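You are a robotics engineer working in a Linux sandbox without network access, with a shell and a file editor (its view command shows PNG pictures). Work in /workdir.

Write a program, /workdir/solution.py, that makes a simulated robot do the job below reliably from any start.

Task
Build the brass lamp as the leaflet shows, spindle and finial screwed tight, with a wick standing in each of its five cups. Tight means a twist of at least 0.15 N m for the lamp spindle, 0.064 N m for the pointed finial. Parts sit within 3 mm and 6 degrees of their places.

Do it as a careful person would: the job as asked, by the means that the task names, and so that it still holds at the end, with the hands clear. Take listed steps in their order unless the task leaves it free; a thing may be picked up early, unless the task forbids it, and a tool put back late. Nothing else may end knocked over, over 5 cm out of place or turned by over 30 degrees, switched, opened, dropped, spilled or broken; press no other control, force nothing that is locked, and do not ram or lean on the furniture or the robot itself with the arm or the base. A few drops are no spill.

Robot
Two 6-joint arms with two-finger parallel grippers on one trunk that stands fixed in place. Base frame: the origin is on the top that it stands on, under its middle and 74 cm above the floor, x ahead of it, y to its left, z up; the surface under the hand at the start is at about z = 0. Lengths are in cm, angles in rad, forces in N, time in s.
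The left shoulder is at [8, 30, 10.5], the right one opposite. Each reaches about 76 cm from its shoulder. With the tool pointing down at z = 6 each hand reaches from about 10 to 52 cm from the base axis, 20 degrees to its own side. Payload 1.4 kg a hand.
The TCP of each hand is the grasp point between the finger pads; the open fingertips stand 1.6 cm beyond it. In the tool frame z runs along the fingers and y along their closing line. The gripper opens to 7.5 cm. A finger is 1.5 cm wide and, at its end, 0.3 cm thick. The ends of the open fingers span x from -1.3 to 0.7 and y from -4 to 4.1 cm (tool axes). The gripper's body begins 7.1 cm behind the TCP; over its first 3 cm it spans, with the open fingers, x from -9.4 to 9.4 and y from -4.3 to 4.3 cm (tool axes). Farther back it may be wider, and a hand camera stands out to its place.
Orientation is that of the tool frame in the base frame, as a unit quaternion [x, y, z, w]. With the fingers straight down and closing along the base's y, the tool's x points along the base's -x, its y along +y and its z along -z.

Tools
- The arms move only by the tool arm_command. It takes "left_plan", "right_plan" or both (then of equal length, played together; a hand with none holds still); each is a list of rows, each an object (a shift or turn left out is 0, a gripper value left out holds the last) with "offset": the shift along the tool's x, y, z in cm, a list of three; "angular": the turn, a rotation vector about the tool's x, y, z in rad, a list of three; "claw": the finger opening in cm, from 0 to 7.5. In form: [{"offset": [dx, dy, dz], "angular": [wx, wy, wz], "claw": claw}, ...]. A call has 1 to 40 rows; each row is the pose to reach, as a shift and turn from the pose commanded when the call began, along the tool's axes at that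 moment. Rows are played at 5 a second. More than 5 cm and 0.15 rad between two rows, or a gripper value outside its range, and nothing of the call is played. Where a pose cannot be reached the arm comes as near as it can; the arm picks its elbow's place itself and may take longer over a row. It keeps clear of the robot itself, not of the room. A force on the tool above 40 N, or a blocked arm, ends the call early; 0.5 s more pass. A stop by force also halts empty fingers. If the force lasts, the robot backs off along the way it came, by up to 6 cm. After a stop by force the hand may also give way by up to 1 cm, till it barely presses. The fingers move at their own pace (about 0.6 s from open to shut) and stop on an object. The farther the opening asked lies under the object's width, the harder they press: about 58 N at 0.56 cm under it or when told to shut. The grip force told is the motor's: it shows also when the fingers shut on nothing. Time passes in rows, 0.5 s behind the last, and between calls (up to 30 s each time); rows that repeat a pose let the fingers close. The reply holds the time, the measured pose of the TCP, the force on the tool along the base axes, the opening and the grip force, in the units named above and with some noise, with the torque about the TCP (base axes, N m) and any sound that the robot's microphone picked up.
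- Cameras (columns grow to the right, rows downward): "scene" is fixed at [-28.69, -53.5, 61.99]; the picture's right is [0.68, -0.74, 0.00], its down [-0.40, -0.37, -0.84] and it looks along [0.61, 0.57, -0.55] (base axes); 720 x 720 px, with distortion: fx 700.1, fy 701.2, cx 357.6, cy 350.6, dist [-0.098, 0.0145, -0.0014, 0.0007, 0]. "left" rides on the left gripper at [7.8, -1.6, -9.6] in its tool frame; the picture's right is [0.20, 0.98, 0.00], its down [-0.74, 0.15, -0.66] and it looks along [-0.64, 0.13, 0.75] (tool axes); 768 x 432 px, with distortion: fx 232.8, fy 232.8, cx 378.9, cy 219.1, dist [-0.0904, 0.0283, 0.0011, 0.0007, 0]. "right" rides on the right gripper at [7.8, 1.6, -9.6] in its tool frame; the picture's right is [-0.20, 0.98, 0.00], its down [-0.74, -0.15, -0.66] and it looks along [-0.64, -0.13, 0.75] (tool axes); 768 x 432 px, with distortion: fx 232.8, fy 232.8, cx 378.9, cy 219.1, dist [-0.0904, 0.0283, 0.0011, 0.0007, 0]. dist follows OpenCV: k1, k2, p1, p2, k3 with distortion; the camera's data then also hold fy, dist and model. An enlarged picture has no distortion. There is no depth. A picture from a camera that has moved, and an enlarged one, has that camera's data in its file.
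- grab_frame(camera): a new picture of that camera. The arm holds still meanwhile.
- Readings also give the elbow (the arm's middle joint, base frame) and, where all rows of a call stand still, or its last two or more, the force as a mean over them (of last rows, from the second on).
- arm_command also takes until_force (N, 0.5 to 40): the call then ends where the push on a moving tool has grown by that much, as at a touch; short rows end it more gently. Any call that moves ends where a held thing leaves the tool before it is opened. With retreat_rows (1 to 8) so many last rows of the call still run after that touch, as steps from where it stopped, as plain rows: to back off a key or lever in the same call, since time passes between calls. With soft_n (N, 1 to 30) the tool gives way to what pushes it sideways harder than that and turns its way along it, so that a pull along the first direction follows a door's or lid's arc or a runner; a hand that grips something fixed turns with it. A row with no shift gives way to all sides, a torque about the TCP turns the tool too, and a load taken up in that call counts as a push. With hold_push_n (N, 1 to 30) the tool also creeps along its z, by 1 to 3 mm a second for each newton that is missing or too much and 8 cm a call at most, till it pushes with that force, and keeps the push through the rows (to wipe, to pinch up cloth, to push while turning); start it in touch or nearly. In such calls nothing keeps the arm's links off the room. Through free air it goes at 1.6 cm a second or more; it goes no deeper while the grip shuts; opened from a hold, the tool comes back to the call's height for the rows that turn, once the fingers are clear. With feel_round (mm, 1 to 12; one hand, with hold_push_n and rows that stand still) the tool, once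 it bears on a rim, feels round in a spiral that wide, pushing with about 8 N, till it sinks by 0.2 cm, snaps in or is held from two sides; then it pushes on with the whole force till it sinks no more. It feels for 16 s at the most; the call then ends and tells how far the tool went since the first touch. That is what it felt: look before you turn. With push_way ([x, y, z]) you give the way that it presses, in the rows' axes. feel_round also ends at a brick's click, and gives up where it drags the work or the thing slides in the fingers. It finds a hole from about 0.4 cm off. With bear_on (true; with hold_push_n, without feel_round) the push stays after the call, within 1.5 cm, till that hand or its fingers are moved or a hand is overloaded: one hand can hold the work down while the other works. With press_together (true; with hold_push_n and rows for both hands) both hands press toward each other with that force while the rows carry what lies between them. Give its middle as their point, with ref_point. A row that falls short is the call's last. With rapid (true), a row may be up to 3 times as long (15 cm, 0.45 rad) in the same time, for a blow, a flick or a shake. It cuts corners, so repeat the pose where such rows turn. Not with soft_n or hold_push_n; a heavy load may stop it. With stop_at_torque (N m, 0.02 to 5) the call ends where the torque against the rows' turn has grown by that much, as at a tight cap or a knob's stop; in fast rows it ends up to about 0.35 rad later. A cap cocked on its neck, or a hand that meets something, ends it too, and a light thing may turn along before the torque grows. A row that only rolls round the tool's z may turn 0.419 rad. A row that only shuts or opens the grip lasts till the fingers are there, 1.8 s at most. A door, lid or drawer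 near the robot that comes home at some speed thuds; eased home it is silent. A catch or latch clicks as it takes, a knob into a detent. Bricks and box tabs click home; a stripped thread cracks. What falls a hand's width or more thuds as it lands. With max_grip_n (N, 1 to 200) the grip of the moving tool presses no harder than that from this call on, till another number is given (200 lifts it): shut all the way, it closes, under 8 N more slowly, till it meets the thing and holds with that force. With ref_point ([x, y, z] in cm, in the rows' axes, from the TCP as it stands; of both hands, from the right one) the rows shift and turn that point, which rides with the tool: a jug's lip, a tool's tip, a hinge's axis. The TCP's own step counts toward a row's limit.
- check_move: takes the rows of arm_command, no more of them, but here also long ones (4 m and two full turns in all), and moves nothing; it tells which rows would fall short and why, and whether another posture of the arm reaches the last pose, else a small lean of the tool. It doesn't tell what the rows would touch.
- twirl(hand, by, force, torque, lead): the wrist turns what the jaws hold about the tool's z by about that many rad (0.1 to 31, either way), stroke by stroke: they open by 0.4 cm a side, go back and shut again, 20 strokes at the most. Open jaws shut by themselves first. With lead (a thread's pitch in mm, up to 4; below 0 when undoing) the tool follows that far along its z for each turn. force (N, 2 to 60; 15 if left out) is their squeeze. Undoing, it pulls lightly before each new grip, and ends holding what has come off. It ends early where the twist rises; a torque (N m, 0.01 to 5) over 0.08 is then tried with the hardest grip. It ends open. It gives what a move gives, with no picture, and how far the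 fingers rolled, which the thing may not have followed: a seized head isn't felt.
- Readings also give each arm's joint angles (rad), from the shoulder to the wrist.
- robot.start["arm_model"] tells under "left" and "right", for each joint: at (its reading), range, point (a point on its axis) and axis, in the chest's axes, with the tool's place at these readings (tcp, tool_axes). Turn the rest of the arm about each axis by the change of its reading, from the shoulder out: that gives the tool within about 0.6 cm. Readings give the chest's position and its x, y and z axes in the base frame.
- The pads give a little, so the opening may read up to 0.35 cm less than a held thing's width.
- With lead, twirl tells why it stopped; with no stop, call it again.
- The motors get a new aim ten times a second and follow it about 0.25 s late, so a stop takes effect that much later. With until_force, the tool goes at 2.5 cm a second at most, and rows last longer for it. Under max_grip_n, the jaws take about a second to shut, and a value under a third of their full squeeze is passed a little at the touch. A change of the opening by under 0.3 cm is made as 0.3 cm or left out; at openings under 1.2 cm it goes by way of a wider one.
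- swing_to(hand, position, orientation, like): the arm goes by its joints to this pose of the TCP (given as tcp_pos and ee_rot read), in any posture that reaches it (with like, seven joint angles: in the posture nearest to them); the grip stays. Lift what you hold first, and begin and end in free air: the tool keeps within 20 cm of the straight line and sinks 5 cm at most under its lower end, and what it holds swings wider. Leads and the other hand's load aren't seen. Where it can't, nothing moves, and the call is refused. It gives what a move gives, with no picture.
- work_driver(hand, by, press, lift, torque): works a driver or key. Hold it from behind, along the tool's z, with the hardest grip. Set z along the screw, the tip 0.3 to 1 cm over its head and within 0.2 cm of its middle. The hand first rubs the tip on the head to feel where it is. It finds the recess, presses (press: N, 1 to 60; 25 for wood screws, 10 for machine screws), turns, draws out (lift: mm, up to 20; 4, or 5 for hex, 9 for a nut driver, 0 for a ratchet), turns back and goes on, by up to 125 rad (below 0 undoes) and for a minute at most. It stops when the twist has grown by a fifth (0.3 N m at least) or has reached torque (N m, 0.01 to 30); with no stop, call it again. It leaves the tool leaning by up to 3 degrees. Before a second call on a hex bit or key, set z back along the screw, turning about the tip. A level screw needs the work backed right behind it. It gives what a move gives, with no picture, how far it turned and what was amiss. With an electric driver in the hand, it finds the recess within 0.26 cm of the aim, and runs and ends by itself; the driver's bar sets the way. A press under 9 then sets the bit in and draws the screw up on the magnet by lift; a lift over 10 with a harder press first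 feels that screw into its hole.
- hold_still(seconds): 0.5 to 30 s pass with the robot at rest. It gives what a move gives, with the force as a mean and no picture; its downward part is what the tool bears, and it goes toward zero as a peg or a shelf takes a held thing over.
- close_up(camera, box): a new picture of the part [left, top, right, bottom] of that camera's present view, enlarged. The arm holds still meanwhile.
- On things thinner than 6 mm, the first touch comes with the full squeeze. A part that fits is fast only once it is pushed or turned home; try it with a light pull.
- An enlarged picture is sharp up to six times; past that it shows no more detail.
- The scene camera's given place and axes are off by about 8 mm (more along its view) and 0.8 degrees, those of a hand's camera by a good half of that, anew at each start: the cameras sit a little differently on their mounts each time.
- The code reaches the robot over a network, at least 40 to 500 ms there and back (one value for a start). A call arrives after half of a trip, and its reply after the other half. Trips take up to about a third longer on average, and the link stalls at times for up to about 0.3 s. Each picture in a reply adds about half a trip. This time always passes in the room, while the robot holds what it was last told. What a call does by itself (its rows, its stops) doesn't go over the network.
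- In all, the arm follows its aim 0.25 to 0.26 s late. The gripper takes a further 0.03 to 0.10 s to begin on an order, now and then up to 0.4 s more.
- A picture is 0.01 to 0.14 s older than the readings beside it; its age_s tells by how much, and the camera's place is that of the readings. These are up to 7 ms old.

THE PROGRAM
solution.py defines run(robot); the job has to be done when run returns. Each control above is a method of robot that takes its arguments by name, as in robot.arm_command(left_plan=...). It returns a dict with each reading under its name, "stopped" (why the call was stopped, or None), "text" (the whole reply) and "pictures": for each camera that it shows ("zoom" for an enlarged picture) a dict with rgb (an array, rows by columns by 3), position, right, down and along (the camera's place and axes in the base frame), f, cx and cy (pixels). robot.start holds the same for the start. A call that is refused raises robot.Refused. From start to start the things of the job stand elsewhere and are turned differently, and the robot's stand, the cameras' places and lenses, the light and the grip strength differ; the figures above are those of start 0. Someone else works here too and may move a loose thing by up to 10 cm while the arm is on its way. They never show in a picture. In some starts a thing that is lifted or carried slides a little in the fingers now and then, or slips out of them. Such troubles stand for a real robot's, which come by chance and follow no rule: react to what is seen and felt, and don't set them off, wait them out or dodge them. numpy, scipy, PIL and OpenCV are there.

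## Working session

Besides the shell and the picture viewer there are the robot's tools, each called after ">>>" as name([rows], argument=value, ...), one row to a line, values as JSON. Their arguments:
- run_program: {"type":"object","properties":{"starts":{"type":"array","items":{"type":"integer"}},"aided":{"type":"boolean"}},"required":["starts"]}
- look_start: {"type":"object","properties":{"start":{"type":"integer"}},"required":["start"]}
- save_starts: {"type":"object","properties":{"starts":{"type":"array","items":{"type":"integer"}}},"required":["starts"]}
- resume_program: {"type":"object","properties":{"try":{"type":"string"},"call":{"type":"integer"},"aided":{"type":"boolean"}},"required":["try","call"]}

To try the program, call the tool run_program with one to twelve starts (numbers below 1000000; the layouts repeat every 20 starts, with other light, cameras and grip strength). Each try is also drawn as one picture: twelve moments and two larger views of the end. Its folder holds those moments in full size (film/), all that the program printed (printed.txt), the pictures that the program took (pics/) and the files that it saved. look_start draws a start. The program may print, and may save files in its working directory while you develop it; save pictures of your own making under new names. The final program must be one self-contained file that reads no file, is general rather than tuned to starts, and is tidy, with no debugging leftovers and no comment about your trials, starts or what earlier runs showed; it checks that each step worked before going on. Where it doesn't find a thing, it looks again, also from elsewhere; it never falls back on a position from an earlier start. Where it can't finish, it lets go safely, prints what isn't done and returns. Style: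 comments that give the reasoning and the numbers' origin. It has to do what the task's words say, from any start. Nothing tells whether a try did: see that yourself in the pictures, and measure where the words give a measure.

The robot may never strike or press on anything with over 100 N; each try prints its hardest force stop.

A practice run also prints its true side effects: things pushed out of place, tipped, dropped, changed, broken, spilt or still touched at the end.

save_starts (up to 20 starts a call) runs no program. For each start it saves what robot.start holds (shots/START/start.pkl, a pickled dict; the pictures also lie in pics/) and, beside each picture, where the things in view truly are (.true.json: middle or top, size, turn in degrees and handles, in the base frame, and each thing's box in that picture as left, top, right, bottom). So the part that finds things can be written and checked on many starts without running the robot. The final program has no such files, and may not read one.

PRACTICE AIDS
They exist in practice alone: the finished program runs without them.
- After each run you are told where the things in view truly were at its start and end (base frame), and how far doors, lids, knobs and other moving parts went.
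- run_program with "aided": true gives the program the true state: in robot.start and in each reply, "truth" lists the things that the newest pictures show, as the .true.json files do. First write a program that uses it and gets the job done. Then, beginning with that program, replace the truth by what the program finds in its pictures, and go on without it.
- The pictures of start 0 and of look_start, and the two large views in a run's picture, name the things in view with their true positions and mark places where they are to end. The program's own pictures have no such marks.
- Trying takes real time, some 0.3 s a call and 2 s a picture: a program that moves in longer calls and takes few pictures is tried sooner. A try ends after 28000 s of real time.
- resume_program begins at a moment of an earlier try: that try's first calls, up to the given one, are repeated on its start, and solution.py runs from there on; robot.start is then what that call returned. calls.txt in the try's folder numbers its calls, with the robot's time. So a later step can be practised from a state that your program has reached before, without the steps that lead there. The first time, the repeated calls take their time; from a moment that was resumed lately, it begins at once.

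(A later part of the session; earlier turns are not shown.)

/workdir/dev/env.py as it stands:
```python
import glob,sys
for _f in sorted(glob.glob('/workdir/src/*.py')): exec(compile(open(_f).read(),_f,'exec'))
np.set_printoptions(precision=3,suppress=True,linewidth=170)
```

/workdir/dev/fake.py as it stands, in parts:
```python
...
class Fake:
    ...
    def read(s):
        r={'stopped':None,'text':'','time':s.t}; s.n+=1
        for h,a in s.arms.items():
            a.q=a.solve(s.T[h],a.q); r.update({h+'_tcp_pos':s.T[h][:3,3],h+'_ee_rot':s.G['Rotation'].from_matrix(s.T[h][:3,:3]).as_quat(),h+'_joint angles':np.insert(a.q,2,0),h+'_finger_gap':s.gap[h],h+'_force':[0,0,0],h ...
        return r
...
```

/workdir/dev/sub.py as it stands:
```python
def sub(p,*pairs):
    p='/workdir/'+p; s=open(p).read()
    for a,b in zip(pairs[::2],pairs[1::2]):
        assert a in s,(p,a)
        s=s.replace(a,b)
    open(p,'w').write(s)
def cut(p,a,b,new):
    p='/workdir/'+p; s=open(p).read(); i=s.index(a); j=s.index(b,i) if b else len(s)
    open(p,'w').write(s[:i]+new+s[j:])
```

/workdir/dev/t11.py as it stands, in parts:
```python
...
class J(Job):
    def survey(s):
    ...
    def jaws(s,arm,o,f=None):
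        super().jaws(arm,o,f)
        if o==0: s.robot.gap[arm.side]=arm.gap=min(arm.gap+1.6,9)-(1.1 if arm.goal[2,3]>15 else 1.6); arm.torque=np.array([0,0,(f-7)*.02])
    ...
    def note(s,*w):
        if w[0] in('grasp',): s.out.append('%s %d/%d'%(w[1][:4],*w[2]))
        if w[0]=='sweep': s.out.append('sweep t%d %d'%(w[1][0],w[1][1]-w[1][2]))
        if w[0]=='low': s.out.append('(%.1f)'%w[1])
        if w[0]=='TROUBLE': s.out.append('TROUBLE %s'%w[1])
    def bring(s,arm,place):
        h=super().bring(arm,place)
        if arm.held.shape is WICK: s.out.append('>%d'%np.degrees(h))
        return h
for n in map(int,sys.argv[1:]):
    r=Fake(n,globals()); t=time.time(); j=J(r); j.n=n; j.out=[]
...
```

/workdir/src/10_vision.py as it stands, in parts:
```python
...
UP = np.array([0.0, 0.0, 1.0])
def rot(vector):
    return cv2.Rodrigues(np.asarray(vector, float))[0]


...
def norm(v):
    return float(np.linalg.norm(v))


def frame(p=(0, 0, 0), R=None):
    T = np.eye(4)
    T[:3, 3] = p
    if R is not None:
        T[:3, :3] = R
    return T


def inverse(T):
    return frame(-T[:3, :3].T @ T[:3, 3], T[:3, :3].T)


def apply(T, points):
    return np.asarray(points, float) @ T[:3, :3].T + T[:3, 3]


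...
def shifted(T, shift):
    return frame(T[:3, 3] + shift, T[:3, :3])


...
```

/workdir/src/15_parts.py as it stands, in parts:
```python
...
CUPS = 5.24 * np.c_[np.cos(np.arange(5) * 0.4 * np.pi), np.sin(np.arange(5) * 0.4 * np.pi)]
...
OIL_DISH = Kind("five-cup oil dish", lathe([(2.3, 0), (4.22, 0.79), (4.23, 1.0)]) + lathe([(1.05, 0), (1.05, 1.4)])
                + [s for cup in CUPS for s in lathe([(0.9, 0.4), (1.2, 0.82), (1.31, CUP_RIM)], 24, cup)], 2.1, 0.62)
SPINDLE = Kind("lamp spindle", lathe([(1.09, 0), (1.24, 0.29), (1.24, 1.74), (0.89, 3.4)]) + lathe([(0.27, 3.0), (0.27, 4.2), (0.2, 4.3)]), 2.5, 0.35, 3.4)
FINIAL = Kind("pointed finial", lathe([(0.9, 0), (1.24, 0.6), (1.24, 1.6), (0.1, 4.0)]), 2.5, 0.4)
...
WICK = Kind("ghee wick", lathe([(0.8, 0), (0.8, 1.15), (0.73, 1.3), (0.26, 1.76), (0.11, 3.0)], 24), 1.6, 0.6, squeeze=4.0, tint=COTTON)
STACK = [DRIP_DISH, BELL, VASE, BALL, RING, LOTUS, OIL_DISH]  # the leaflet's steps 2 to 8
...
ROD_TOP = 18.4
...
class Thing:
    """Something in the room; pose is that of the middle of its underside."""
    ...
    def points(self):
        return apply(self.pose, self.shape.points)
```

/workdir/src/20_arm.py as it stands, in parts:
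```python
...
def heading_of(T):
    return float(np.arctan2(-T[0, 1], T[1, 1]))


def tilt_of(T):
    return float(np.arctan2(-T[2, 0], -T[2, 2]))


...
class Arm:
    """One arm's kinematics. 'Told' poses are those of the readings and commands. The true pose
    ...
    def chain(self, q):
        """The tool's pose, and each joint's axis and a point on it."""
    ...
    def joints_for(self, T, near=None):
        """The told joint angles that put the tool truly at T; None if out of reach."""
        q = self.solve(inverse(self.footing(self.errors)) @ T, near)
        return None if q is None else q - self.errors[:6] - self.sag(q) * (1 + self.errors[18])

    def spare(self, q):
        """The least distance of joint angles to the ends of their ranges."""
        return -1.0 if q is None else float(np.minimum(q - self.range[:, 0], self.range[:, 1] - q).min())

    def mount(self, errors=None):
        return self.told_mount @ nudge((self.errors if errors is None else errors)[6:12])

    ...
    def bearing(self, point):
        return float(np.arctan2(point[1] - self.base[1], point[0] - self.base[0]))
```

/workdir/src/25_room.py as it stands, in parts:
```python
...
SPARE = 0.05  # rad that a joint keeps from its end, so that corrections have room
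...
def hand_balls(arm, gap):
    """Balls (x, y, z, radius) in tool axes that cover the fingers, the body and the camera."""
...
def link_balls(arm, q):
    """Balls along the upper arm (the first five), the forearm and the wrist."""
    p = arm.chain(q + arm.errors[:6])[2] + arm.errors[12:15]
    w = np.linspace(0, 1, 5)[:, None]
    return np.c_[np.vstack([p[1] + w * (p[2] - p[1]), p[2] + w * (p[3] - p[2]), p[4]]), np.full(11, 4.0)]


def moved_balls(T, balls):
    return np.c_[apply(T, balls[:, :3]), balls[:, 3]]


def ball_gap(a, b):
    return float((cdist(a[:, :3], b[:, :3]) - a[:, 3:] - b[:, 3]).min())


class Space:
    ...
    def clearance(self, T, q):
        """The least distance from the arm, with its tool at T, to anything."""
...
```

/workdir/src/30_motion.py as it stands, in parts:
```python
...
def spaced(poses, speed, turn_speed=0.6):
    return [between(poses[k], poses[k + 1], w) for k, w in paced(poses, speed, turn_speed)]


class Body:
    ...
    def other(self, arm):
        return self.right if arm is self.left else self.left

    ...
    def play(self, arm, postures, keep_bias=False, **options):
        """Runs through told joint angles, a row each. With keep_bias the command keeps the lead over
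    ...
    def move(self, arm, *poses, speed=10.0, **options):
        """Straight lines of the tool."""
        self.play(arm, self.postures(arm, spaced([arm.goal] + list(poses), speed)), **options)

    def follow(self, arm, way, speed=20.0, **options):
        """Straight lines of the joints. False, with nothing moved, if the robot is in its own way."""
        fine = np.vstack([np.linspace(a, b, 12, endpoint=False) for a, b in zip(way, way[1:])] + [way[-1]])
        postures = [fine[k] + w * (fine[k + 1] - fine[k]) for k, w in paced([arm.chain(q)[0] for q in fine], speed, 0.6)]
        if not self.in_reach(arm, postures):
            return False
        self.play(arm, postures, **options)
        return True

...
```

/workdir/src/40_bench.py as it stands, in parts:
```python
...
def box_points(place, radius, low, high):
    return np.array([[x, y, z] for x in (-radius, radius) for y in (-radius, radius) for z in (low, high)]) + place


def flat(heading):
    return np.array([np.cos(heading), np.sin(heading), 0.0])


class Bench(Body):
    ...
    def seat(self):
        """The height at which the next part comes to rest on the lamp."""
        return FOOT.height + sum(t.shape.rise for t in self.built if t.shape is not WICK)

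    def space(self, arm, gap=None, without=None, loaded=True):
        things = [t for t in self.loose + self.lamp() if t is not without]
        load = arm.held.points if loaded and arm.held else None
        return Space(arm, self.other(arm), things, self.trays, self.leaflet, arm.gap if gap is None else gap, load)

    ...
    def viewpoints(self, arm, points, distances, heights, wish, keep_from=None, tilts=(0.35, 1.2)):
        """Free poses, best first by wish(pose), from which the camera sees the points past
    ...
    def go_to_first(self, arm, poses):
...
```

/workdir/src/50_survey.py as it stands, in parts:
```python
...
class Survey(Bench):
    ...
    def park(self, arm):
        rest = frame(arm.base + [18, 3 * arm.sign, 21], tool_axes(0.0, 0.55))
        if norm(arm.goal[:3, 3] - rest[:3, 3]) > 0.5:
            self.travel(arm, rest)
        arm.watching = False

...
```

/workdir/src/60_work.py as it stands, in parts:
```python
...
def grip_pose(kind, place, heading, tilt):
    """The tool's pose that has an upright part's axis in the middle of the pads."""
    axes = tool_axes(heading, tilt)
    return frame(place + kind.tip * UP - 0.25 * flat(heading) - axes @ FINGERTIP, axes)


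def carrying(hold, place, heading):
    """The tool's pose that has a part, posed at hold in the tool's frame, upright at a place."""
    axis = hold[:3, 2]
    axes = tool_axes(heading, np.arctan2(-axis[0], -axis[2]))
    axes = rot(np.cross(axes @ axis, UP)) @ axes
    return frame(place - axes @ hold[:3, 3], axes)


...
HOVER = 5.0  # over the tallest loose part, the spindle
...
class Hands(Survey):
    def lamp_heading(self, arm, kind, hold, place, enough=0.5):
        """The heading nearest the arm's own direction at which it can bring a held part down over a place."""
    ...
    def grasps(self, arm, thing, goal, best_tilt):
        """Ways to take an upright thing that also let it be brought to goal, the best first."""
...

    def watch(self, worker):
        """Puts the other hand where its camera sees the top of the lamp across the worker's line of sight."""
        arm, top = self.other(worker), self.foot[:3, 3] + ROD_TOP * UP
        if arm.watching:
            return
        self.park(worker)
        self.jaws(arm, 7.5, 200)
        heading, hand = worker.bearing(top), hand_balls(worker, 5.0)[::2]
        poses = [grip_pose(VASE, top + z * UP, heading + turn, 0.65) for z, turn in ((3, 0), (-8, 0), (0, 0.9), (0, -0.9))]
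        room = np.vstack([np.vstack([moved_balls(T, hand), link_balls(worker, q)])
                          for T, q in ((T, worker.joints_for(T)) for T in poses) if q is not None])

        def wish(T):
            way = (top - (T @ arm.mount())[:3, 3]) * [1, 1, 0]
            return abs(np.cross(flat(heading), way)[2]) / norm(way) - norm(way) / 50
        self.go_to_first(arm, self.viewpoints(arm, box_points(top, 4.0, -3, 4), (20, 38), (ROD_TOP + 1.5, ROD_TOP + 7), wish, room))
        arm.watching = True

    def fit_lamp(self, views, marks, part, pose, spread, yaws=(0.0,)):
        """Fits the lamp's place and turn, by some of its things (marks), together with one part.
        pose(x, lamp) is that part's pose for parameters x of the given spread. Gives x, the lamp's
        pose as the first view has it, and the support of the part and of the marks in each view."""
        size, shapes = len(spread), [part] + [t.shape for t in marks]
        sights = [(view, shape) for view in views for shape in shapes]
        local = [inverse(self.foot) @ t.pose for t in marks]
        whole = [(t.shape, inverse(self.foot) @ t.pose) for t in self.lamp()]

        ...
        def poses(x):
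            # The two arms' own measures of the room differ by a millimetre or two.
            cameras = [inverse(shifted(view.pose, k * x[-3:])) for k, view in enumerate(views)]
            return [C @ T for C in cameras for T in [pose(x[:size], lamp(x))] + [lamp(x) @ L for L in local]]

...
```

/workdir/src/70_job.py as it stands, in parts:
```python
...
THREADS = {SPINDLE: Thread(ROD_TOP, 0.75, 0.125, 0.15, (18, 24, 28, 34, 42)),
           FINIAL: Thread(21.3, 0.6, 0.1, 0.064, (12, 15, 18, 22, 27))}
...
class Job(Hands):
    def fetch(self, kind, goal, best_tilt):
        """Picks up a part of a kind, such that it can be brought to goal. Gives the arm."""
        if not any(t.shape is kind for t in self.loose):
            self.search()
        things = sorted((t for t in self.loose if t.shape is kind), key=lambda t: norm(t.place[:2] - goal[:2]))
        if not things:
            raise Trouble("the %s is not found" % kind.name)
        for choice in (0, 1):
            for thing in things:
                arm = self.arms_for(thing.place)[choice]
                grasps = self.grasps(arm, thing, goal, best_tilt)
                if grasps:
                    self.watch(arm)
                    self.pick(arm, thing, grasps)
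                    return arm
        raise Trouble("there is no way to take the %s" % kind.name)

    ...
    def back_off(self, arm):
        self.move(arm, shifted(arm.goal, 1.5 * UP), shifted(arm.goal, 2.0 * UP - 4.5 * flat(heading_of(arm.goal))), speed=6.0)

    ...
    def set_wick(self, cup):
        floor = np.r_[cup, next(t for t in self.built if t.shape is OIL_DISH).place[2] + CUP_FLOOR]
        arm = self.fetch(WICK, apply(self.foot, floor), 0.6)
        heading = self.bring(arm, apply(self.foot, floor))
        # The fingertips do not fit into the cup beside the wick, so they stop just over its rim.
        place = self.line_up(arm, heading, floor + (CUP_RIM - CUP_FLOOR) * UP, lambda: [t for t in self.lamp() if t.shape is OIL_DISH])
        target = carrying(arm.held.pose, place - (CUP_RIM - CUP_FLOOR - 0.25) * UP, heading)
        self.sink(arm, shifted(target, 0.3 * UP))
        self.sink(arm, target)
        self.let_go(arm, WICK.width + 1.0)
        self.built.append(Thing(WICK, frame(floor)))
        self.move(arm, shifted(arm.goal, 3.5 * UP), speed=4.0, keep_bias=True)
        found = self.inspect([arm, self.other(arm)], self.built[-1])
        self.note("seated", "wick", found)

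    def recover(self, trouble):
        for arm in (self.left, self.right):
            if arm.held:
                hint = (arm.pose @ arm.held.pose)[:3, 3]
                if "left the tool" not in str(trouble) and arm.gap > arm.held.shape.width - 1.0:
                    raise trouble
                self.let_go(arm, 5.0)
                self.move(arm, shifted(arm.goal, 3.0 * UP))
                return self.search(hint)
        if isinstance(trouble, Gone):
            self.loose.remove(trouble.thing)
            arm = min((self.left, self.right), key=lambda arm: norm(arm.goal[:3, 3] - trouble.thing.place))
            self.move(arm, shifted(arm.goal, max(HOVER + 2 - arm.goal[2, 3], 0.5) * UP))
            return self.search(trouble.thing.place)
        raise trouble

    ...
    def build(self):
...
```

```bash
cd /workdir; python3 - <<'E'
exec(open('dev/sub.py').read())
sub('src/30_motion.py','''    def follow(self, arm, way,''','''    def withdraw(self, arm, *shifts, speed=6.0, **options):
        """Shifts the hand along a line of points, as far as its joints go."""
        postures, q = [], arm.q
        for T in spaced([arm.goal] + [shifted(arm.goal, shift) for shift in shifts], speed):
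            q = arm.joints_for(T, q)
            if arm.spare(q) < 0.01:
                break
            postures.append(q)
        if postures:
            self.play(arm, postures, **options)

    def follow(self, arm, way,''')
sub('src/70_job.py','''        self.move(arm, shifted(arm.goal, 1.5 * UP), shifted(arm.goal, 2.0 * UP - 4.5 * flat(heading_of(arm.goal))), speed=6.0)''',
'''        self.withdraw(arm, 1.2 * UP, 1.5 * UP - 4.5 * flat(heading_of(arm.goal)))''',
'''        self.move(arm, shifted(arm.goal, 3.5 * UP), speed=4.0, keep_bias=True)''','''        self.withdraw(arm, 3.5 * UP, speed=4.0, keep_bias=True)''',
'''                self.move(arm, shifted(arm.goal, 3.0 * UP))''','''                self.withdraw(arm, 3.0 * UP)''',
'''            self.move(arm, shifted(arm.goal, max(HOVER + 2 - arm.goal[2, 3], 0.5) * UP))''','''            self.withdraw(arm, max(HOVER + 2 - arm.goal[2, 3], 0.5) * UP)''')
E
export OMP_NUM_THREADS=1; (timeout 560 python3 dev/t11.py 0 1 2 3 4 5 6 7 8 9 > /tmp/a.txt 2>&1 & timeout 560 python3 dev/t11.py 10 11 12 13 14 15 16 17 18 19 > /tmp/b.txt 2>&1; wait); cat /tmp/a.txt /tmp/b.txt | cut -c1-420
```

```text
0 16s sim 447 drip 8/46 (4.0) bell -12/46 (1.4) vase -18/34 (2.1) flut 31/34 (0.2) wide 21/34 (0.2) lotu -9/34 (0.2) five 5/34 (0.2) lamp 17/38 sweep t42 126 poin 34/42 sweep t50 120 ghee 46/25 >44 ghee 24/34 >35 ghee 0/34 >47 ghee -15/34 >62 ghee -30/34 >52
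1 25s sim 336 drip 8/46 (4.0) bell -17/46 (1.4) vase -19/34 (2.1) flut 41/34 (0.2) wide 16/34 (0.2) lotu -12/34 (0.2) five 0/34 (0.2) lamp 14/38 sweep t46 117 poin 30/42 sweep t54 120 TROUBLE the left arm finds no way to the part FAIL the left arm finds no way to the part
2 18s sim 460 drip 2/46 (4.0) bell 6/46 (1.4) vase -13/34 (2.1) flut 39/34 (0.2) wide 29/34 (0.2) lotu -3/34 (0.2) five 9/34 (0.2) lamp 30/38 sweep t46 123 poin 37/42 sweep t46 114 ghee 50/38 >102 ghee 43/34 >24 ghee 22/34 >56 ghee -2/34 >70 ghee -18/34 >63
3 23s sim 333 drip 8/46 (4.0) bell -17/46 (1.4) vase -19/34 (2.1) flut 41/34 (0.2) wide 16/34 (0.2) lotu -11/34 (0.2) five 0/34 (0.2) lamp 12/38 sweep t46 126 poin 28/42 sweep t46 114 TROUBLE the left arm finds no way to the part FAIL the left arm finds no way to the part
4 27s sim 347 drip 13/46 (4.0) bell -12/46 (1.4) vase -13/34 (2.1) flut 44/34 (0.2) wide 18/34 (0.2) lotu -6/34 (0.2) five -3/34 (0.2) lamp 8/38 sweep t46 120 poin 25/42 sweep t50 114 TROUBLE the left arm finds no way to the part FAIL the left arm finds no way to the part
5 16s sim 194 drip 0/46 (4.0) bell -34/46 (1.4) vase -24/34 (2.1) flut 17/34 (0.2) wide -4/34 (0.2) lotu -18/34 (0.2) TROUBLE the right arm finds no way to the part FAIL the right arm finds no way to the part
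6 19s sim 465 drip 15/46 (4.0) bell -20/46 (1.4) vase -26/34 (2.1) flut 45/22 (0.2) wide 11/34 (0.2) lotu -21/34 (0.2) five -13/34 (0.2) lamp 6/38 sweep t38 126 poin 13/42 sweep t46 114 ghee 18/42 >119 ghee -7/34 >52 ghee -27/22 >60 ghee -111/25 >69 ghee -72/34 >56
7 18s sim 425 drip 3/46 (4.0) bell -19/46 (1.4) vase -24/34 (2.1) flut 37/34 (0.2) wide 13/34 (0.2) lotu -16/34 (0.2) five 0/34 (0.2) lamp 23/38 sweep t46 123 poin 29/42 sweep t46 120 ghee 41/38 >105 ghee 20/34 >36 ghee -18/34 >48 ghee -35/34 >64 TROUBLE the ghee wick is not found FAIL the ghee wick is not found
8 29s sim 350 drip 17/42 (4.8) bell 16/46 (1.4) vase -10/34 (2.1) flut 34/34 (0.2) wide 40/34 (0.2) lotu 1/34 (0.2) five 7/34 (0.2) lamp 17/38 sweep t46 114 poin 34/42 sweep t54 108 TROUBLE the left arm finds no way to the part FAIL the left arm finds no way to the part
9 18s sim 429 drip 15/46 (4.0) bell 2/46 (1.4) vase -13/34 (2.1) flut 51/34 (0.2) wide 26/34 (0.2) lotu -4/34 (0.2) five 5/34 (0.2) lamp 27/38 sweep t46 123 poin 34/42 sweep t50 114 ghee 46/38 >96 ghee 39/38 >26 ghee 5/34 >50 ghee -25/34 >63 TROUBLE the ghee wick is not found FAIL the ghee wick is not found
10 10s sim 301 drip 9/46 (4.0) bell 16/46 (1.4) vase -5/34 (2.1) flut 35/34 (0.2) wide 39/34 (0.2) lotu 4/34 (0.2) five 20/38 (0.2) lamp 37/38 sweep t46 97 poin 44/42 sweep t50 94 TROUBLE the right arm cannot reach [34.2 11.8 22.3] FAIL the right arm cannot reach [34.2 11.8 22.3]
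11 17s sim 459 drip 4/46 (4.0) bell 7/46 (1.4) vase -12/34 (2.1) flut 41/34 (0.2) wide 31/34 (0.2) lotu -2/34 (0.2) five 9/34 (0.2) lamp 29/38 sweep t46 123 poin 36/42 sweep t46 114 ghee 47/38 >21 ghee 41/38 >91 ghee 21/34 >68 ghee -1/34 >54 ghee -15/34 >61
12 25s sim 383 drip 13/46 (4.0) bell 2/46 (1.4) vase -14/34 (2.1) flut 36/34 (0.2) wide 25/34 (0.2) lotu -5/34 (0.2) five 15/34 (0.2) lamp 35/38 sweep t46 117 poin 42/42 sweep t50 114 ghee 53/42 >94 ghee 46/38 >24 TROUBLE the right arm finds no way to the part FAIL the right arm finds no way to the part
13 16s sim 452 drip 4/46 (4.0) bell -20/46 (1.4) vase -21/34 (2.1) flut 35/34 (0.2) wide 11/34 (0.2) lotu -15/34 (0.2) five 0/34 (0.2) lamp 23/38 sweep t46 123 poin 29/42 sweep t50 120 ghee 41/38 >105 ghee 20/34 >35 ghee -3/34 >48 ghee -17/34 >63 ghee -34/34 >54
14 27s sim 348 drip 14/46 (4.0) bell -82/38 (2.8) vase -7/34 (2.1) flut 70/34 (0.2) wide -24/29 (0.2) lotu 18/34 (0.2) five 23/34 (0.2) lamp 66/42 sweep t46 114 poin 49/42 sweep t54 108 TROUBLE the left arm finds no way to the part FAIL the left arm finds no way to the part
15 29s sim 330 drip -5/46 (4.0) bell -42/46 (1.4) vase -30/34 (2.1) flut 19/34 (0.2) wide -14/34 (0.2) lotu -25/34 (0.2) five -11/34 (0.2) lamp 15/38 sweep t42 126 poin 18/42 sweep t50 120 TROUBLE the left arm finds no way to the part FAIL the left arm finds no way to the part
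16 20s sim 460 drip -1/46 (4.0) bell 2/46 (1.4) vase -16/34 (2.1) flut 35/34 (0.2) wide 25/34 (0.2) lotu -7/34 (0.2) five -1/34 (0.2) lamp 20/38 sweep t46 123 poin 27/42 sweep t46 114 ghee 40/38 >94 ghee 32/34 >25 ghee -1/34 >46 ghee -15/34 >62 ghee -33/34 >53
17 30s sim 332 drip 10/46 (4.0) bell -23/46 (1.4) vase -15/34 (2.1) flut 30/34 (0.2) wide 8/34 (0.2) lotu -8/34 (0.2) five 0/34 (0.2) lamp 37/38 sweep t42 126 poin 29/42 sweep t50 120 TROUBLE the left arm finds no way to the part FAIL the left arm finds no way to the part
18 21s sim 459 drip 11/46 (4.0) bell 21/46 (1.4) vase -3/34 (2.1) flut 38/34 (0.2) wide 32/34 (0.2) lotu 7/34 (0.2) five 20/34 (0.2) lamp 37/38 sweep t46 120 poin 44/42 sweep t46 108 ghee 55/46 >27 ghee 50/38 >97 ghee 43/34 >73 ghee 23/34 >61 ghee 0/34 >68
19 16s sim 451 drip 11/46 (4.0) bell -10/46 (1.4) vase -14/34 (2.1) flut 33/34 (0.2) wide 10/34 (0.2) lotu -7/34 (0.2) five 0/34 (0.2) lamp 12/38 sweep t46 123 poin 29/42 sweep t50 120 ghee 40/25 >47 ghee 18/34 >37 ghee -5/34 >49 ghee -20/34 >64 ghee -35/34 >55
```

```bash
cd /workdir; cat > dev/t12.py <<'E'
src=open('/workdir/dev/t11.py').read(); exec(src[:src.index('for n in map')])
for n in map(int,sys.argv[1:]):
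    r=Fake(n,globals()); j=J(r); j.n=n; j.out=[]; j.survey()
    for k in STACK+[SPINDLE,FINIAL]: j.built.append(Thing(k,frame(j.seat()*UP)))
    arm=j.right; b=arm.bearing(j.foot[:3,3]); print(n,'foot',j.foot[:2,3],'dist',norm(j.foot[:2,3]-arm.base[:2]),'bearing',np.degrees(b))
    for a in (0,18,36):
        j.foot=frame(j.foot[:3,3],rot((b+np.radians(a))*UP)); place=apply(j.foot,[*CUPS[0],16.25]); sp=j.space(arm,2.6); sp.other=sp.other[:1]
        print(' cup at',a)
        for t in (10,16,22,28,34,40,46,52,58):
            row=[]
            for turn in range(-90,91,10):
                Ts=[grip_pose(WICK,place+z*UP,arm.bearing(place)+np.radians(turn),np.radians(t)) for z in(.6,2,4)]
                q=[arm.joints_for(T) for T in Ts]
                bad=[None if x is None else int(np.argmin(np.minimum(x-arm.range[:,0],arm.range[:,1]-x))) for x in q if arm.spare(x)<SPARE]
                row.append('  j%s'%('x' if bad[0] is None else bad[0]) if bad else '%4.1f'%min(sp.clearance(T,x) for T,x in zip(Ts,q)))
            print('  t%2d'%t,' '.join(row))
E
python3 dev/t12.py 3 10 | cut -c1-110; python3 - <<'E'
exec(open('/workdir/dev/env.py').read())
import pickle
a=Arm('right',pickle.load(open('/workdir/shots/3/start.pkl','rb'))); print(a.range)
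E
```

```text
3 foot [33.3  1.9] dist 41.98800066685719 bearing 49.462349216062506
 cup at 0
  t10   jx   jx   jx   jx   jx   jx   jx   jx   jx   jx   jx   jx   jx   jx   jx   jx   jx   jx   jx
  t16   jx   jx   jx   jx   jx   jx   jx   jx   jx   jx   jx   jx   jx   jx   jx   jx   jx   jx   jx
  t22   jx   jx   jx   jx   jx   jx   jx   jx   jx   jx   jx   jx   jx   jx   jx   jx   jx   jx   jx
  t28   jx   jx   jx   jx   jx   jx   jx   jx   j3   j3   j3   jx   jx   jx   jx   jx   jx   jx   jx
  t34   jx   jx   jx   jx   j3   j3 -0.2 -0.7 -0.2 -0.0 -0.2 -0.7 -0.2   j3   j3   jx   jx   jx   jx
  t40   jx   jx   jx   j3 -0.7 -1.0 -0.5 -1.0 -0.5 -0.5 -0.5 -1.0 -0.5 -1.0 -0.7   j3   jx   jx   jx
  t46   jx   jx   jx   j3 -0.6 -1.0 -0.8 -1.0 -1.0 -1.0 -1.0 -1.0 -0.8 -1.0 -0.6   j3   jx   jx   jx
  t52   jx   jx   j3  0.3 -0.4 -1.2 -0.7 -1.0 -0.8 -0.8 -0.8 -1.0 -0.7 -1.2 -0.4  0.3   j3   jx   jx
  t58   jx   jx   j3  0.5 -0.1 -0.9 -0.7 -1.0 -0.7 -0.8 -0.7 -1.0 -0.7 -0.9 -0.1  0.5   j3   jx   jx
 cup at 18
  t10   jx   jx   jx   jx   jx   jx   jx   jx   jx   jx   jx   jx   jx   jx   jx   jx   jx   jx   jx
  t16   jx   jx   jx   jx   jx   jx   jx   jx   jx   jx   jx   jx   jx   jx   jx   jx   jx   jx   jx
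  t22   jx   jx   jx   jx   jx   jx   jx   jx   j3   j3   j3   jx   jx   jx   jx   jx   jx   jx   jx
  t28   jx   jx   jx   jx   j3   j3   jx   jx   j3  0.0   j3   jx   jx   j3   j3   jx   jx   jx   jx
  t34   jx   jx   jx   j3   j3   j3 -1.0 -0.5 -0.5 -0.6 -0.0 -0.0 -0.5   j3   j3   j3   jx   jx   jx
  t40   jx   jx   jx   j3  0.4 -0.2 -1.0 -0.8 -0.5 -1.1 -0.5 -0.5 -0.9 -0.6 -0.6   j3   jx   jx   jx
  t46   jx   jx   j3   j3  0.5 -0.1 -0.8 -1.1 -0.9 -1.1 -1.0 -1.0 -1.0 -1.0 -0.9   j3   j3   jx   jx
  t52   jx   jx   j3  0.6  0.6  0.0 -0.6 -1.0 -0.8 -0.9 -0.8 -0.8 -0.8 -0.8 -0.8 -0.8   j3   jx   jx
  t58   jx   jx   j3  0.7  0.7  0.2 -0.5 -1.1 -0.5 -1.1 -0.7 -0.8 -0.9 -0.7 -1.0 -0.7   j3   jx   jx
 cup at 36
  t10   jx   jx   jx   jx   jx   jx   jx   jx   jx   jx   jx   jx   jx   jx   jx   jx   jx   jx   jx
  t16   jx   jx   jx   jx   jx   jx   jx   jx   jx   jx   jx   jx   jx   jx   jx   jx   jx   jx   jx
  t22   jx   jx   jx   jx   jx   jx   j3   j3   jx   jx   jx   j3   j3   jx   jx   jx   jx   jx   jx
  t28   jx   jx   jx   jx   j3   j3   jx   j3 -0.6  0.1 -0.1   j3   jx   j3   j3   jx   jx   jx   jx
  t34   jx   jx   jx   j3   jx  0.5  0.0 -0.6 -1.1 -0.2 -0.7 -0.4 -0.0 -0.1   jx   j3   jx   jx   jx
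  t40   jx   jx   jx   j3  0.6  0.6  0.1 -0.5 -1.0 -0.5 -0.8 -0.7 -0.5 -0.5 -1.2   j3   jx   jx   jx
  t46   jx   jx   j3   j3  0.6  0.6  0.2 -0.4 -0.9 -0.7 -1.0 -1.0 -1.0 -1.0 -1.2   j3   j3   jx   jx
  t52   jx   jx   j3  0.6  0.6  0.6  0.5 -0.3 -1.0 -0.8 -0.8 -0.8 -0.8 -0.8 -1.0 -0.7   j3   jx   jx
  t58   jx   jx   j3  0.7  0.7  0.7  0.7  0.0 -0.8 -0.9 -0.8 -0.8 -0.8 -0.8 -1.1 -0.6   j3   jx   jx
10 foot [34.9 11.9] dist 50.90009823173232 bearing 55.404515964798705
 cup at 0
  t10   jx   jx   jx   jx   jx   jx   jx   jx   jx   jx   jx   jx   jx   jx   jx   jx   jx   jx   jx
  t16   jx   jx   jx   jx   jx   jx   jx   jx   jx   jx   jx   jx   jx   jx   jx   jx   jx   jx   jx
  t22   jx   jx   jx   jx   jx   jx   jx   jx   jx   jx   jx   jx   jx   jx   jx   jx   jx   jx   jx
  t28   jx   jx   jx   jx   jx   jx   jx   jx   jx   jx   jx   jx   jx   jx   jx   jx   jx   jx   jx
  t34   jx   jx   jx   jx   jx   jx   jx   jx   jx   jx   jx   jx   jx   jx   jx   jx   jx   jx   jx
  t40   jx   jx   jx   jx   jx   jx   jx   jx   jx   jx   jx   jx   jx   jx   jx   jx   jx   jx   jx
  t46   jx   jx   jx   jx   jx   jx   jx -1.0 -1.0 -1.0 -1.0 -1.0   jx   jx   jx   jx   jx   jx   jx
  t52   jx   jx   jx   jx   jx   jx -0.7 -1.0 -0.8 -0.8 -0.8 -1.0 -0.7   jx   jx   jx   jx   jx   jx
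  t58   jx   jx   jx   jx   jx -0.9 -0.7 -1.0 -0.7 -0.8 -0.7 -1.0 -0.7 -0.9   jx   jx   jx   jx   jx
 cup at 18
  t10   jx   jx   jx   jx   jx   jx   jx   jx   jx   jx   jx   jx   jx   jx   jx   jx   jx   jx   jx
  t16   jx   jx   jx   jx   jx   jx   jx   jx   jx   jx   jx   jx   jx   jx   jx   jx   jx   jx   jx
  t22   jx   jx   jx   jx   jx   jx   jx   jx   jx   jx   jx   jx   jx   jx   jx   jx   jx   jx   jx
  t28   jx   jx   jx   jx   jx   jx   jx   jx   jx   jx   jx   jx   jx   jx   jx   jx   jx   jx   jx
  t34   jx   jx   jx   jx   jx   jx   jx   jx   jx   jx   jx   jx   jx   jx   jx   jx   jx   jx   jx
  t40   jx   jx   jx   jx   jx   jx   jx   jx   jx   jx   jx   jx   jx   jx   jx   jx   jx   jx   jx
  t46   jx   jx   jx   jx   jx   jx   jx -1.1 -0.9 -1.1 -1.0 -1.0   jx   jx   jx   jx   jx   jx   jx
  t52   jx   jx   jx   jx   jx  0.0 -0.6 -1.0 -0.8 -0.9 -0.8 -0.8 -0.8 -0.8   jx   jx   jx   jx   jx
  t58   jx   jx   jx   jx   jx  0.2 -0.5 -1.1 -0.5 -1.1 -0.7 -0.8 -0.9 -0.7   jx   jx   jx   jx   jx
 cup at 36
  t10   jx   jx   jx   jx   jx   jx   jx   jx   jx   jx   jx   jx   jx   jx   jx   jx   jx   jx   jx
  t16   jx   jx   jx   jx   jx   jx   jx   jx   jx   jx   jx   jx   jx   jx   jx   jx   jx   jx   jx
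  t22   jx   jx   jx   jx   jx   jx   jx   jx   jx   jx   jx   jx   jx   jx   jx   jx   jx   jx   jx
  t28   jx   jx   jx   jx   jx   jx   jx   jx   jx   jx   jx   jx   jx   jx   jx   jx   jx   jx   jx
  t34   jx   jx   jx   jx   jx   jx   jx   jx   jx   jx   jx   jx   jx   jx   jx   jx   jx   jx   jx
  t40   jx   jx   jx   jx   jx   jx   jx   jx   jx   jx   jx   jx   jx   jx   jx   jx   jx   jx   jx
  t46   jx   jx   jx   jx   jx   jx  0.3 -0.4 -0.9 -0.8 -1.0 -1.0 -1.0   jx   jx   jx   jx   jx   jx
  t52   jx   jx   jx   jx   jx  0.6  0.6 -0.2 -0.9 -0.8 -0.8 -0.8 -0.8 -0.8   jx   jx   jx   jx   jx
  t58   jx   jx   jx   jx  0.7  0.7  0.7  0.0 -0.8 -1.0 -0.8 -0.8 -0.8 -0.8 -1.1   jx   jx   jx   jx
[[-2.583  3.019]
 [-1.536  2.059]
 [ 0.035  3.054]
 [-1.536  1.536]
 [ 0.185  2.957]
 [-2.059  2.059]]
```

```bash
cd /workdir; cat > /tmp/t.py <<'E'
src=open('/workdir/dev/t11.py').read(); exec(src[:src.index('for n in map')])
r=Fake(10,globals()); a=Arm('right',r.start); print(a.base,a.points.round(1))
for e in (0.035,.1,.2,.3,.4,.5,.6,.7,.8,1.0,1.3): 
    p=a.chain(np.array([0,0,e,0,1.57,0]))[2]; print(e,round(norm(p[3]-p[1]),1),end=' | ')
print()
for n in range(20):
    r=Fake(n,globals()); j=J(r); j.n=n; j.out=[]; j.survey(); f=j.foot[:2,3]
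    d=lambda arm,p: int(norm(p[:2]-arm.base[:2]))
    g=lambda k:[t.place for t in j.loose if t.shape is k]
    q=j.right.joints_for(grip_pose(FINIAL,j.foot[:3,3]+21*UP,j.right.bearing(f),.75))
    print(n,'foot',f,'L',d(j.left,f),'R',d(j.right,f),'elbow %.2f'%q[2],'| from L: oil',[d(j.left,p) for p in g(OIL_DISH)],'sp',[d(j.left,p) for p in g(SPINDLE)],'fin',[d(j.left,p) for p in g(FINIAL)],'wicks',sorted(d(j.left,p) for p in g(WICK)),'R',sorted(d(j.right,p) for p in g(WICK)))
E
python3 /tmp/t.py
```

```text
[  6. -30.   0.] [[  6.  -30.    6.4]
 [  8.  -30.   10.5]
 [ 19.1 -29.9  34.4]
 [ 44.2 -29.8  37.1]
 [ 48.2 -29.8  29.7]
 [ 44.2 -29.8  26.2]]
0.035 51.4 | 0.1 51.5 | 0.2 51.6 | 0.3 51.6 | 0.4 51.5 | 0.5 51.2 | 0.6 50.8 | 0.7 50.3 | 0.8 49.6 | 1.0 47.9 | 1.3 44.5 | 
0 foot [27.5  1.4] L 35 R 38 elbow 1.61 | from L: oil [64] sp [52] fin [49] wicks [45, 50, 55, 60, 64] R [18, 18, 19, 21, 24]
1 foot [34.5  2.9] L 39 R 43 elbow 1.40 | from L: oil [66] sp [54] fin [51] wicks [47, 52, 57, 62, 67] R [18, 18, 19, 19, 22]
2 foot [24.6  7.5] L 29 R 41 elbow 1.47 | from L: oil [61] sp [51] fin [47] wicks [42, 46, 51, 55, 60] R [16, 17, 20, 24, 28]
3 foot [33.3  1.9] L 39 R 41 elbow 1.47 | from L: oil [67] sp [55] fin [52] wicks [48, 53, 58, 63, 68] R [18, 18, 19, 20, 22]
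4 foot [36.9  3. ] L 41 R 45 elbow 1.32 | from L: oil [68] sp [58] fin [54] wicks [49, 53, 58, 62, 67] R [18, 18, 19, 21, 24]
5 foot [27.9 -4.3] L 40 R 33 elbow 1.74 | from L: oil [69] sp [57] fin [54] wicks [51, 55, 60, 65, 70] R [17, 18, 18, 20, 20]
6 foot [20.7 -3.1] L 36 R 30 elbow 1.82 | from L: oil [68] sp [57] fin [54] wicks [49, 54, 59, 64, 68] R [11, 12, 13, 14, 17]
7 foot [25.6 -0.1] L 35 R 35 elbow 1.69 | from L: oil [66] sp [56] fin [52] wicks [47, 51, 60, 65] R [16, 17, 21, 24]
8 foot [36.8  7.5] L 38 R 48 elbow 1.14 | from L: oil [63] sp [52] fin [49] wicks [44, 49, 54, 59, 63] R [20, 20, 22, 24, 27]
9 foot [29.8  6.8] L 33 R 43 elbow 1.39 | from L: oil [63] sp [54] fin [49] wicks [44, 48, 53, 62] R [15, 19, 22, 26]
10 foot [34.9 11.9] L 34 R 50 elbow 0.97 | from L: oil [56] sp [47] fin [43] wicks [37, 42, 46, 50, 55] R [18, 21, 24, 28, 33]
11 foot [26.5  7.3] L 30 R 42 elbow 1.44 | from L: oil [61] sp [53] fin [48] wicks [42, 46, 51, 55, 59] R [16, 18, 22, 25, 29]
12 foot [32.4  7.2] L 34 R 45 elbow 1.30 | from L: oil [59] sp [48] fin [45] wicks [40, 45, 49, 54, 59] R [18, 19, 22, 25, 28]
13 foot [27.8  2.8] L 34 R 39 elbow 1.56 | from L: oil [66] sp [56] fin [52] wicks [47, 51, 56, 60, 65] R [16, 17, 18, 21, 25]
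14 foot [30.3 12. ] L 30 R 48 elbow 1.14 | from L: oil [54] sp [44] fin [40] wicks [35, 40, 45, 50, 54] R [15, 18, 21, 25, 30]
15 foot [37.  -3.4] L 45 R 40 elbow 1.51 | from L: oil [72] sp [60] fin [57] wicks [53, 58, 63, 68, 73] R [18, 18, 19, 19, 21]
16 foot [28.3  1.5] L 36 R 38 elbow 1.60 | from L: oil [66] sp [57] fin [53] wicks [47, 51, 55, 60, 64] R [16, 17, 19, 22, 26]
17 foot [31.6  1.6] L 38 R 40 elbow 1.52 | from L: oil [66] sp [54] fin [52] wicks [48, 53, 58, 63, 68] R [18, 18, 19, 20, 22]
18 foot [23.7 12.1] L 25 R 45 elbow 1.30 | from L: oil [56] sp [47] fin [43] wicks [37, 41, 46, 50, 55] R [18, 21, 25, 29, 33]
19 foot [26.1  2. ] L 34 R 37 elbow 1.62 | from L: oil [66] sp [55] fin [52] wicks [47, 52, 56, 61, 66] R [18, 19, 19, 22, 25]
```

```bash
cd /workdir; python3 - <<'E'
exec(open('dev/sub.py').read())
sub('src/20_arm.py','''        """The least distance of joint angles to the ends of their ranges."""
        return -1.0 if q is None else float(np.minimum(q - self.range[:, 0], self.range[:, 1] - q).min())''',
'''        """The least distance of joint angles to the ends of their ranges. The elbow is straight at 0.3,
        and near there its turning hardly moves the hand, so that distance counts for little."""
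        return -1.0 if q is None else min((q - self.range[:, 0]).min(), (self.range[:, 1] - q).min(), (q[2] - 0.3) / 8)''')
cut('src/60_work.py','    def watch(self, worker):','    def fit_lamp','''    def watch(self, worker, poses):
        """Puts the other hand where it leaves the worker room for these poses and its camera sees the
        top of the lamp across the worker's line of sight in the last of them."""
        arm, top = self.other(worker), self.foot[:3, 3] + ROD_TOP * UP
        heading, hand = heading_of(poses[-1]), hand_balls(worker, 5.0)[::2]
        room = np.vstack([np.vstack([moved_balls(T, hand), link_balls(worker, q)])
                          for T, q in ((T, worker.joints_for(T)) for T in poses) if q is not None])

        def across(T):
            way = (top - (T @ arm.mount())[:3, 3]) * [1, 1, 0]
            return abs(np.cross(flat(heading), way)[2]) / norm(way)
        if arm.watching and across(arm.goal) > 0.6 and ball_gap(self.space(worker).other, room) > 3.5:
            return
        if not arm.watching:
            self.park(worker)
        self.jaws(arm, 7.5, 200)
        self.go_to_first(arm, self.viewpoints(arm, box_points(top, 4.0, -3, 4), (20, 38), (ROD_TOP + 1.5, ROD_TOP + 7),
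                                              lambda T: across(T) - norm(T[:3, 3] - top) / 50, room))
        arm.watching = True

''')
sub('src/70_job.py','''                    self.watch(arm)
''','''                    hold = inverse(grasps[0]) @ thing.pose
                    heading = self.lamp_heading(arm, kind, hold, goal)
                    turns = (0.9, -0.9) if kind in THREADS else ()
                    self.watch(arm, [grasps[0], shifted(grasps[0], HOVER * UP)] + [carrying(hold, goal, heading + turn) for turn in turns]
                               + [carrying(hold, goal + z * UP, heading) for z in (min(self.seat() - goal[2], 0.0), 3.0)])
''')
sub('dev/t11.py',"        if w[0]=='low'","        if w[0]=='watch': s.out.append('W')\n        if w[0]=='low'","s.out.append('>%d'%np.degrees(h))","s.out.append('>%s%d'%(arm.side[0],np.degrees(h)))")
sub('src/60_work.py','''        self.jaws(arm, 7.5, 200)
        self.go_to''','''        self.note("watch")
        self.jaws(arm, 7.5, 200)
        self.go_to''')
E
export OMP_NUM_THREADS=1; (timeout 560 python3 dev/t11.py 0 1 2 3 4 5 6 7 8 9 > /tmp/a.txt 2>&1 & timeout 560 python3 dev/t11.py 10 11 12 13 14 15 16 17 18 19 > /tmp/b.txt 2>&1; wait); cat /tmp/a.txt /tmp/b.txt | sed 's/ drip.*lotu[^W]*/ /; s/ghee //g; s/TROUBLE.*FAIL/FAIL/' | cut -c1-300
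```

```text
0 16s sim 461 W W five 5/34 (0.2) W lamp 17/38 sweep t46 123 poin 34/42 sweep t50 120 46/25 >r44 W 24/34 >r35 0/34 >r47 -15/34 >r62 -30/34 >r52
1 20s sim 468 W W five 0/34 (0.2) W lamp 14/38 sweep t46 117 poin 30/42 sweep t54 120 W -69/34 >l-36 W 6/34 >r37 -7/34 >r42 -23/34 >r54 -38/34 >r46
2 20s sim 463 W W five 9/34 (0.2) W lamp 30/38 sweep t42 126 poin 37/42 sweep t46 114 W 50/38 >r102 W 43/38 >r33 22/34 >r56 -2/34 >r70 -18/34 >r63
3 27s sim 463 W W five 0/34 (0.2) W lamp 12/38 sweep t46 126 poin 28/42 sweep t46 114 W -68/29 >l-38 W 16/34 >r37 -9/34 >r42 -24/34 >r55 -39/34 >r46
4 21s sim 461 W W five -3/34 (0.2) W lamp 8/38 sweep t50 126 poin 25/42 sweep t50 114 W -66/34 >l-43 W 15/38 >r25 -9/34 >r40 -23/34 >r52 -38/34 >r44
5 16s sim 451 W W five -6/34 (0.2) W lamp -15/42 sweep t46 126 poin 24/42 sweep t50 120 22/25 >r48 W -2/34 >r39 -18/34 >r41 -33/34 >r56 -35/34 >r44
6 16s sim 203 W W FAIL the right arm finds no way to the part
7 21s sim 433 W W five 0/34 (0.2) W lamp 23/38 sweep t46 123 poin 29/42 sweep t46 120 W 41/38 >r105 20/34 >r36 W -18/34 >r48 -35/34 >r64 FAIL the wick is not found
8 22s sim 471 W W five 7/38 (0.2) W lamp 17/38 sweep t50 114 poin 34/42 sweep t54 103 W -64/34 >l-46 W 36/46 >r29 13/34 >r44 0/34 >r56 -13/34 >r49
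9 18s sim 440 W W five 5/34 (0.2) W lamp 27/38 sweep t46 123 poin 34/42 sweep t50 114 46/42 >r96 W 39/38 >r26 5/34 >r50 -25/34 >r63 FAIL the wick is not found
10 25s sim 474 W W five 20/42 (0.2) lamp 61/42 sweep t46 91 poin 32/46 sweep t54 88 W -60/34 >l-23 W -64/34 >l-60 W 43/38 >r61 22/34 >r49 -1/34 >r56
11 21s sim 473 W W five 9/34 (0.2) W lamp 29/38 sweep t46 117 poin 36/42 sweep t46 114 W 47/38 >r21 W 41/38 >r91 21/34 >r68 -1/34 >r54 -15/34 >r61
12 19s sim 447 W W five 15/34 (0.2) W lamp 35/38 sweep t50 126 poin 42/42 sweep t50 114 53/46 >r94 46/42 >r24 36/34 >r48 0/34 >r60 -13/34 >r53
13 17s sim 462 W W five 0/34 (0.2) W lamp 23/38 sweep t46 123 poin 29/42 sweep t50 120 41/38 >r105 W 20/34 >r35 -3/34 >r48 -17/34 >r63 -34/34 >r54
14 22s sim 483 W W five 23/38 (0.2) W lamp 66/42 sweep t50 114 poin 49/42 sweep t54 103 W -67/34 >l-27 W 57/46 >r81 W 38/34 >r66 16/34 >r54 -8/34 >r60
15 27s sim 460 W W five -11/34 (0.2) W lamp 15/38 sweep t46 126 poin 18/42 sweep t50 120 W -71/38 >l-40 W -10/34 >r38 -26/34 >r42 -41/34 >r45 -41/34 >r36
16 17s sim 470 W W five -1/34 (0.2) W lamp 20/38 sweep t46 123 poin 27/42 sweep t46 114 40/38 >r94 W 32/34 >r25 -1/34 >r46 -15/34 >r62 -33/34 >r53
17 36s sim 370 W W five 0/34 (0.2) W lamp 37/38 sweep t46 126 poin 29/42 sweep t50 120 W -93/34 >l-40 W FAIL the right arm finds no way to the part
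18 20s sim 474 W W five 20/34 (0.2) W lamp 37/38 sweep t46 114 poin 44/42 sweep t50 111 W 55/46 >r27 W 50/42 >r88 43/34 >r73 23/34 >r61 0/34 >r68
19 18s sim 457 W W five 0/34 (0.2) W lamp 12/38 sweep t46 126 poin 29/42 sweep t50 120 40/25 >r47 W 18/34 >r37 -5/34 >r49 -20/34 >r64 -35/34 >r55
```

```bash
cd /workdir; cat > /tmp/t.py <<'E'
src=open('/workdir/dev/t11.py').read(); exec(src[:src.index('for n in map')])
class K(J):
    def travel(s,arm,goal):
        try: super().travel(arm,goal)
        except Trouble as e:
            sp=s.space(arm); q0=arm.joints_for(arm.goal,arm.q); q1=arm.joints_for(goal); o=s.other(arm)
            print(e,'\n from',arm.goal[:3,3],np.degrees([heading_of(arm.goal),tilt_of(arm.goal)]),q0,'%.2f'%sp.clearance(arm.goal,q0),'to',np.degrees([heading_of(goal),tilt_of(goal)]),q1,'%.2f'%sp.clearance(goal,q1),'other',o.goal[:3,3],np.degrees([heading_of(o.goal),tilt_of(o.goal)]))
            s.c=getattr(s,'c',0)+1
            if s.c>1: raise SystemError
            raise
for n in map(int,sys.argv[1:]):
    r=Fake(n,globals()); t=time.time(); j=K(r); j.n=n; j.out=[]
    try: j.build()
    except (Trouble,SystemError) as e: print('FAIL',e)
E
OMP_NUM_THREADS=1 python3 /tmp/t.py 6 17
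```

```text
the right arm finds no way to [ 27.4 -35.    7.7] 
 from [ 23.998 -33.01   20.999] [ 0.    31.508] [ 2.916 -1.125  1.874  2.935  1.689  2.948] -2.23 to [-13.084  34.   ] [-0.228 -0.603  2.491  0.644  1.571  0.   ] 1.11 other [12.888  5.255 24.557] [-61.706  58.727]
the right arm finds no way to [ 27.4 -34.9   7.7] 
 from [ 23.998 -33.01   20.999] [ 0.    31.508] [ 2.916 -1.125  1.874  2.935  1.689  2.948] -2.23 to [-25.084  34.   ] [-0.151 -0.588  2.482  0.658  1.731  0.24 ] 2.73 other [12.888  5.255 24.557] [-61.706  58.727]
FAIL 
the left arm finds no way to [ 22.7 -15.3   7.6] 
 from [23.998 33.    20.999] [-0.    31.508] [-0.226 -0.598  1.926  1.26   1.453 -0.193] 5.30 to [-69.746  34.   ] [1.217 0.45  1.511 0.565 1.571 0.   ] 3.03 other [  8.219 -13.16   27.111] [84.664 58.855]
the left arm finds no way to [ 22.8 -15.3   7.6] 
 from [23.998 33.    20.999] [-0.    31.508] [-0.226 -0.598  1.926  1.26   1.453 -0.193] 5.30 to [-81.746  34.   ] [ 1.187  0.459  1.496  0.585  1.437 -0.2  ] 3.03 other [  8.219 -13.16   27.111] [84.664 58.855]
FAIL 
```

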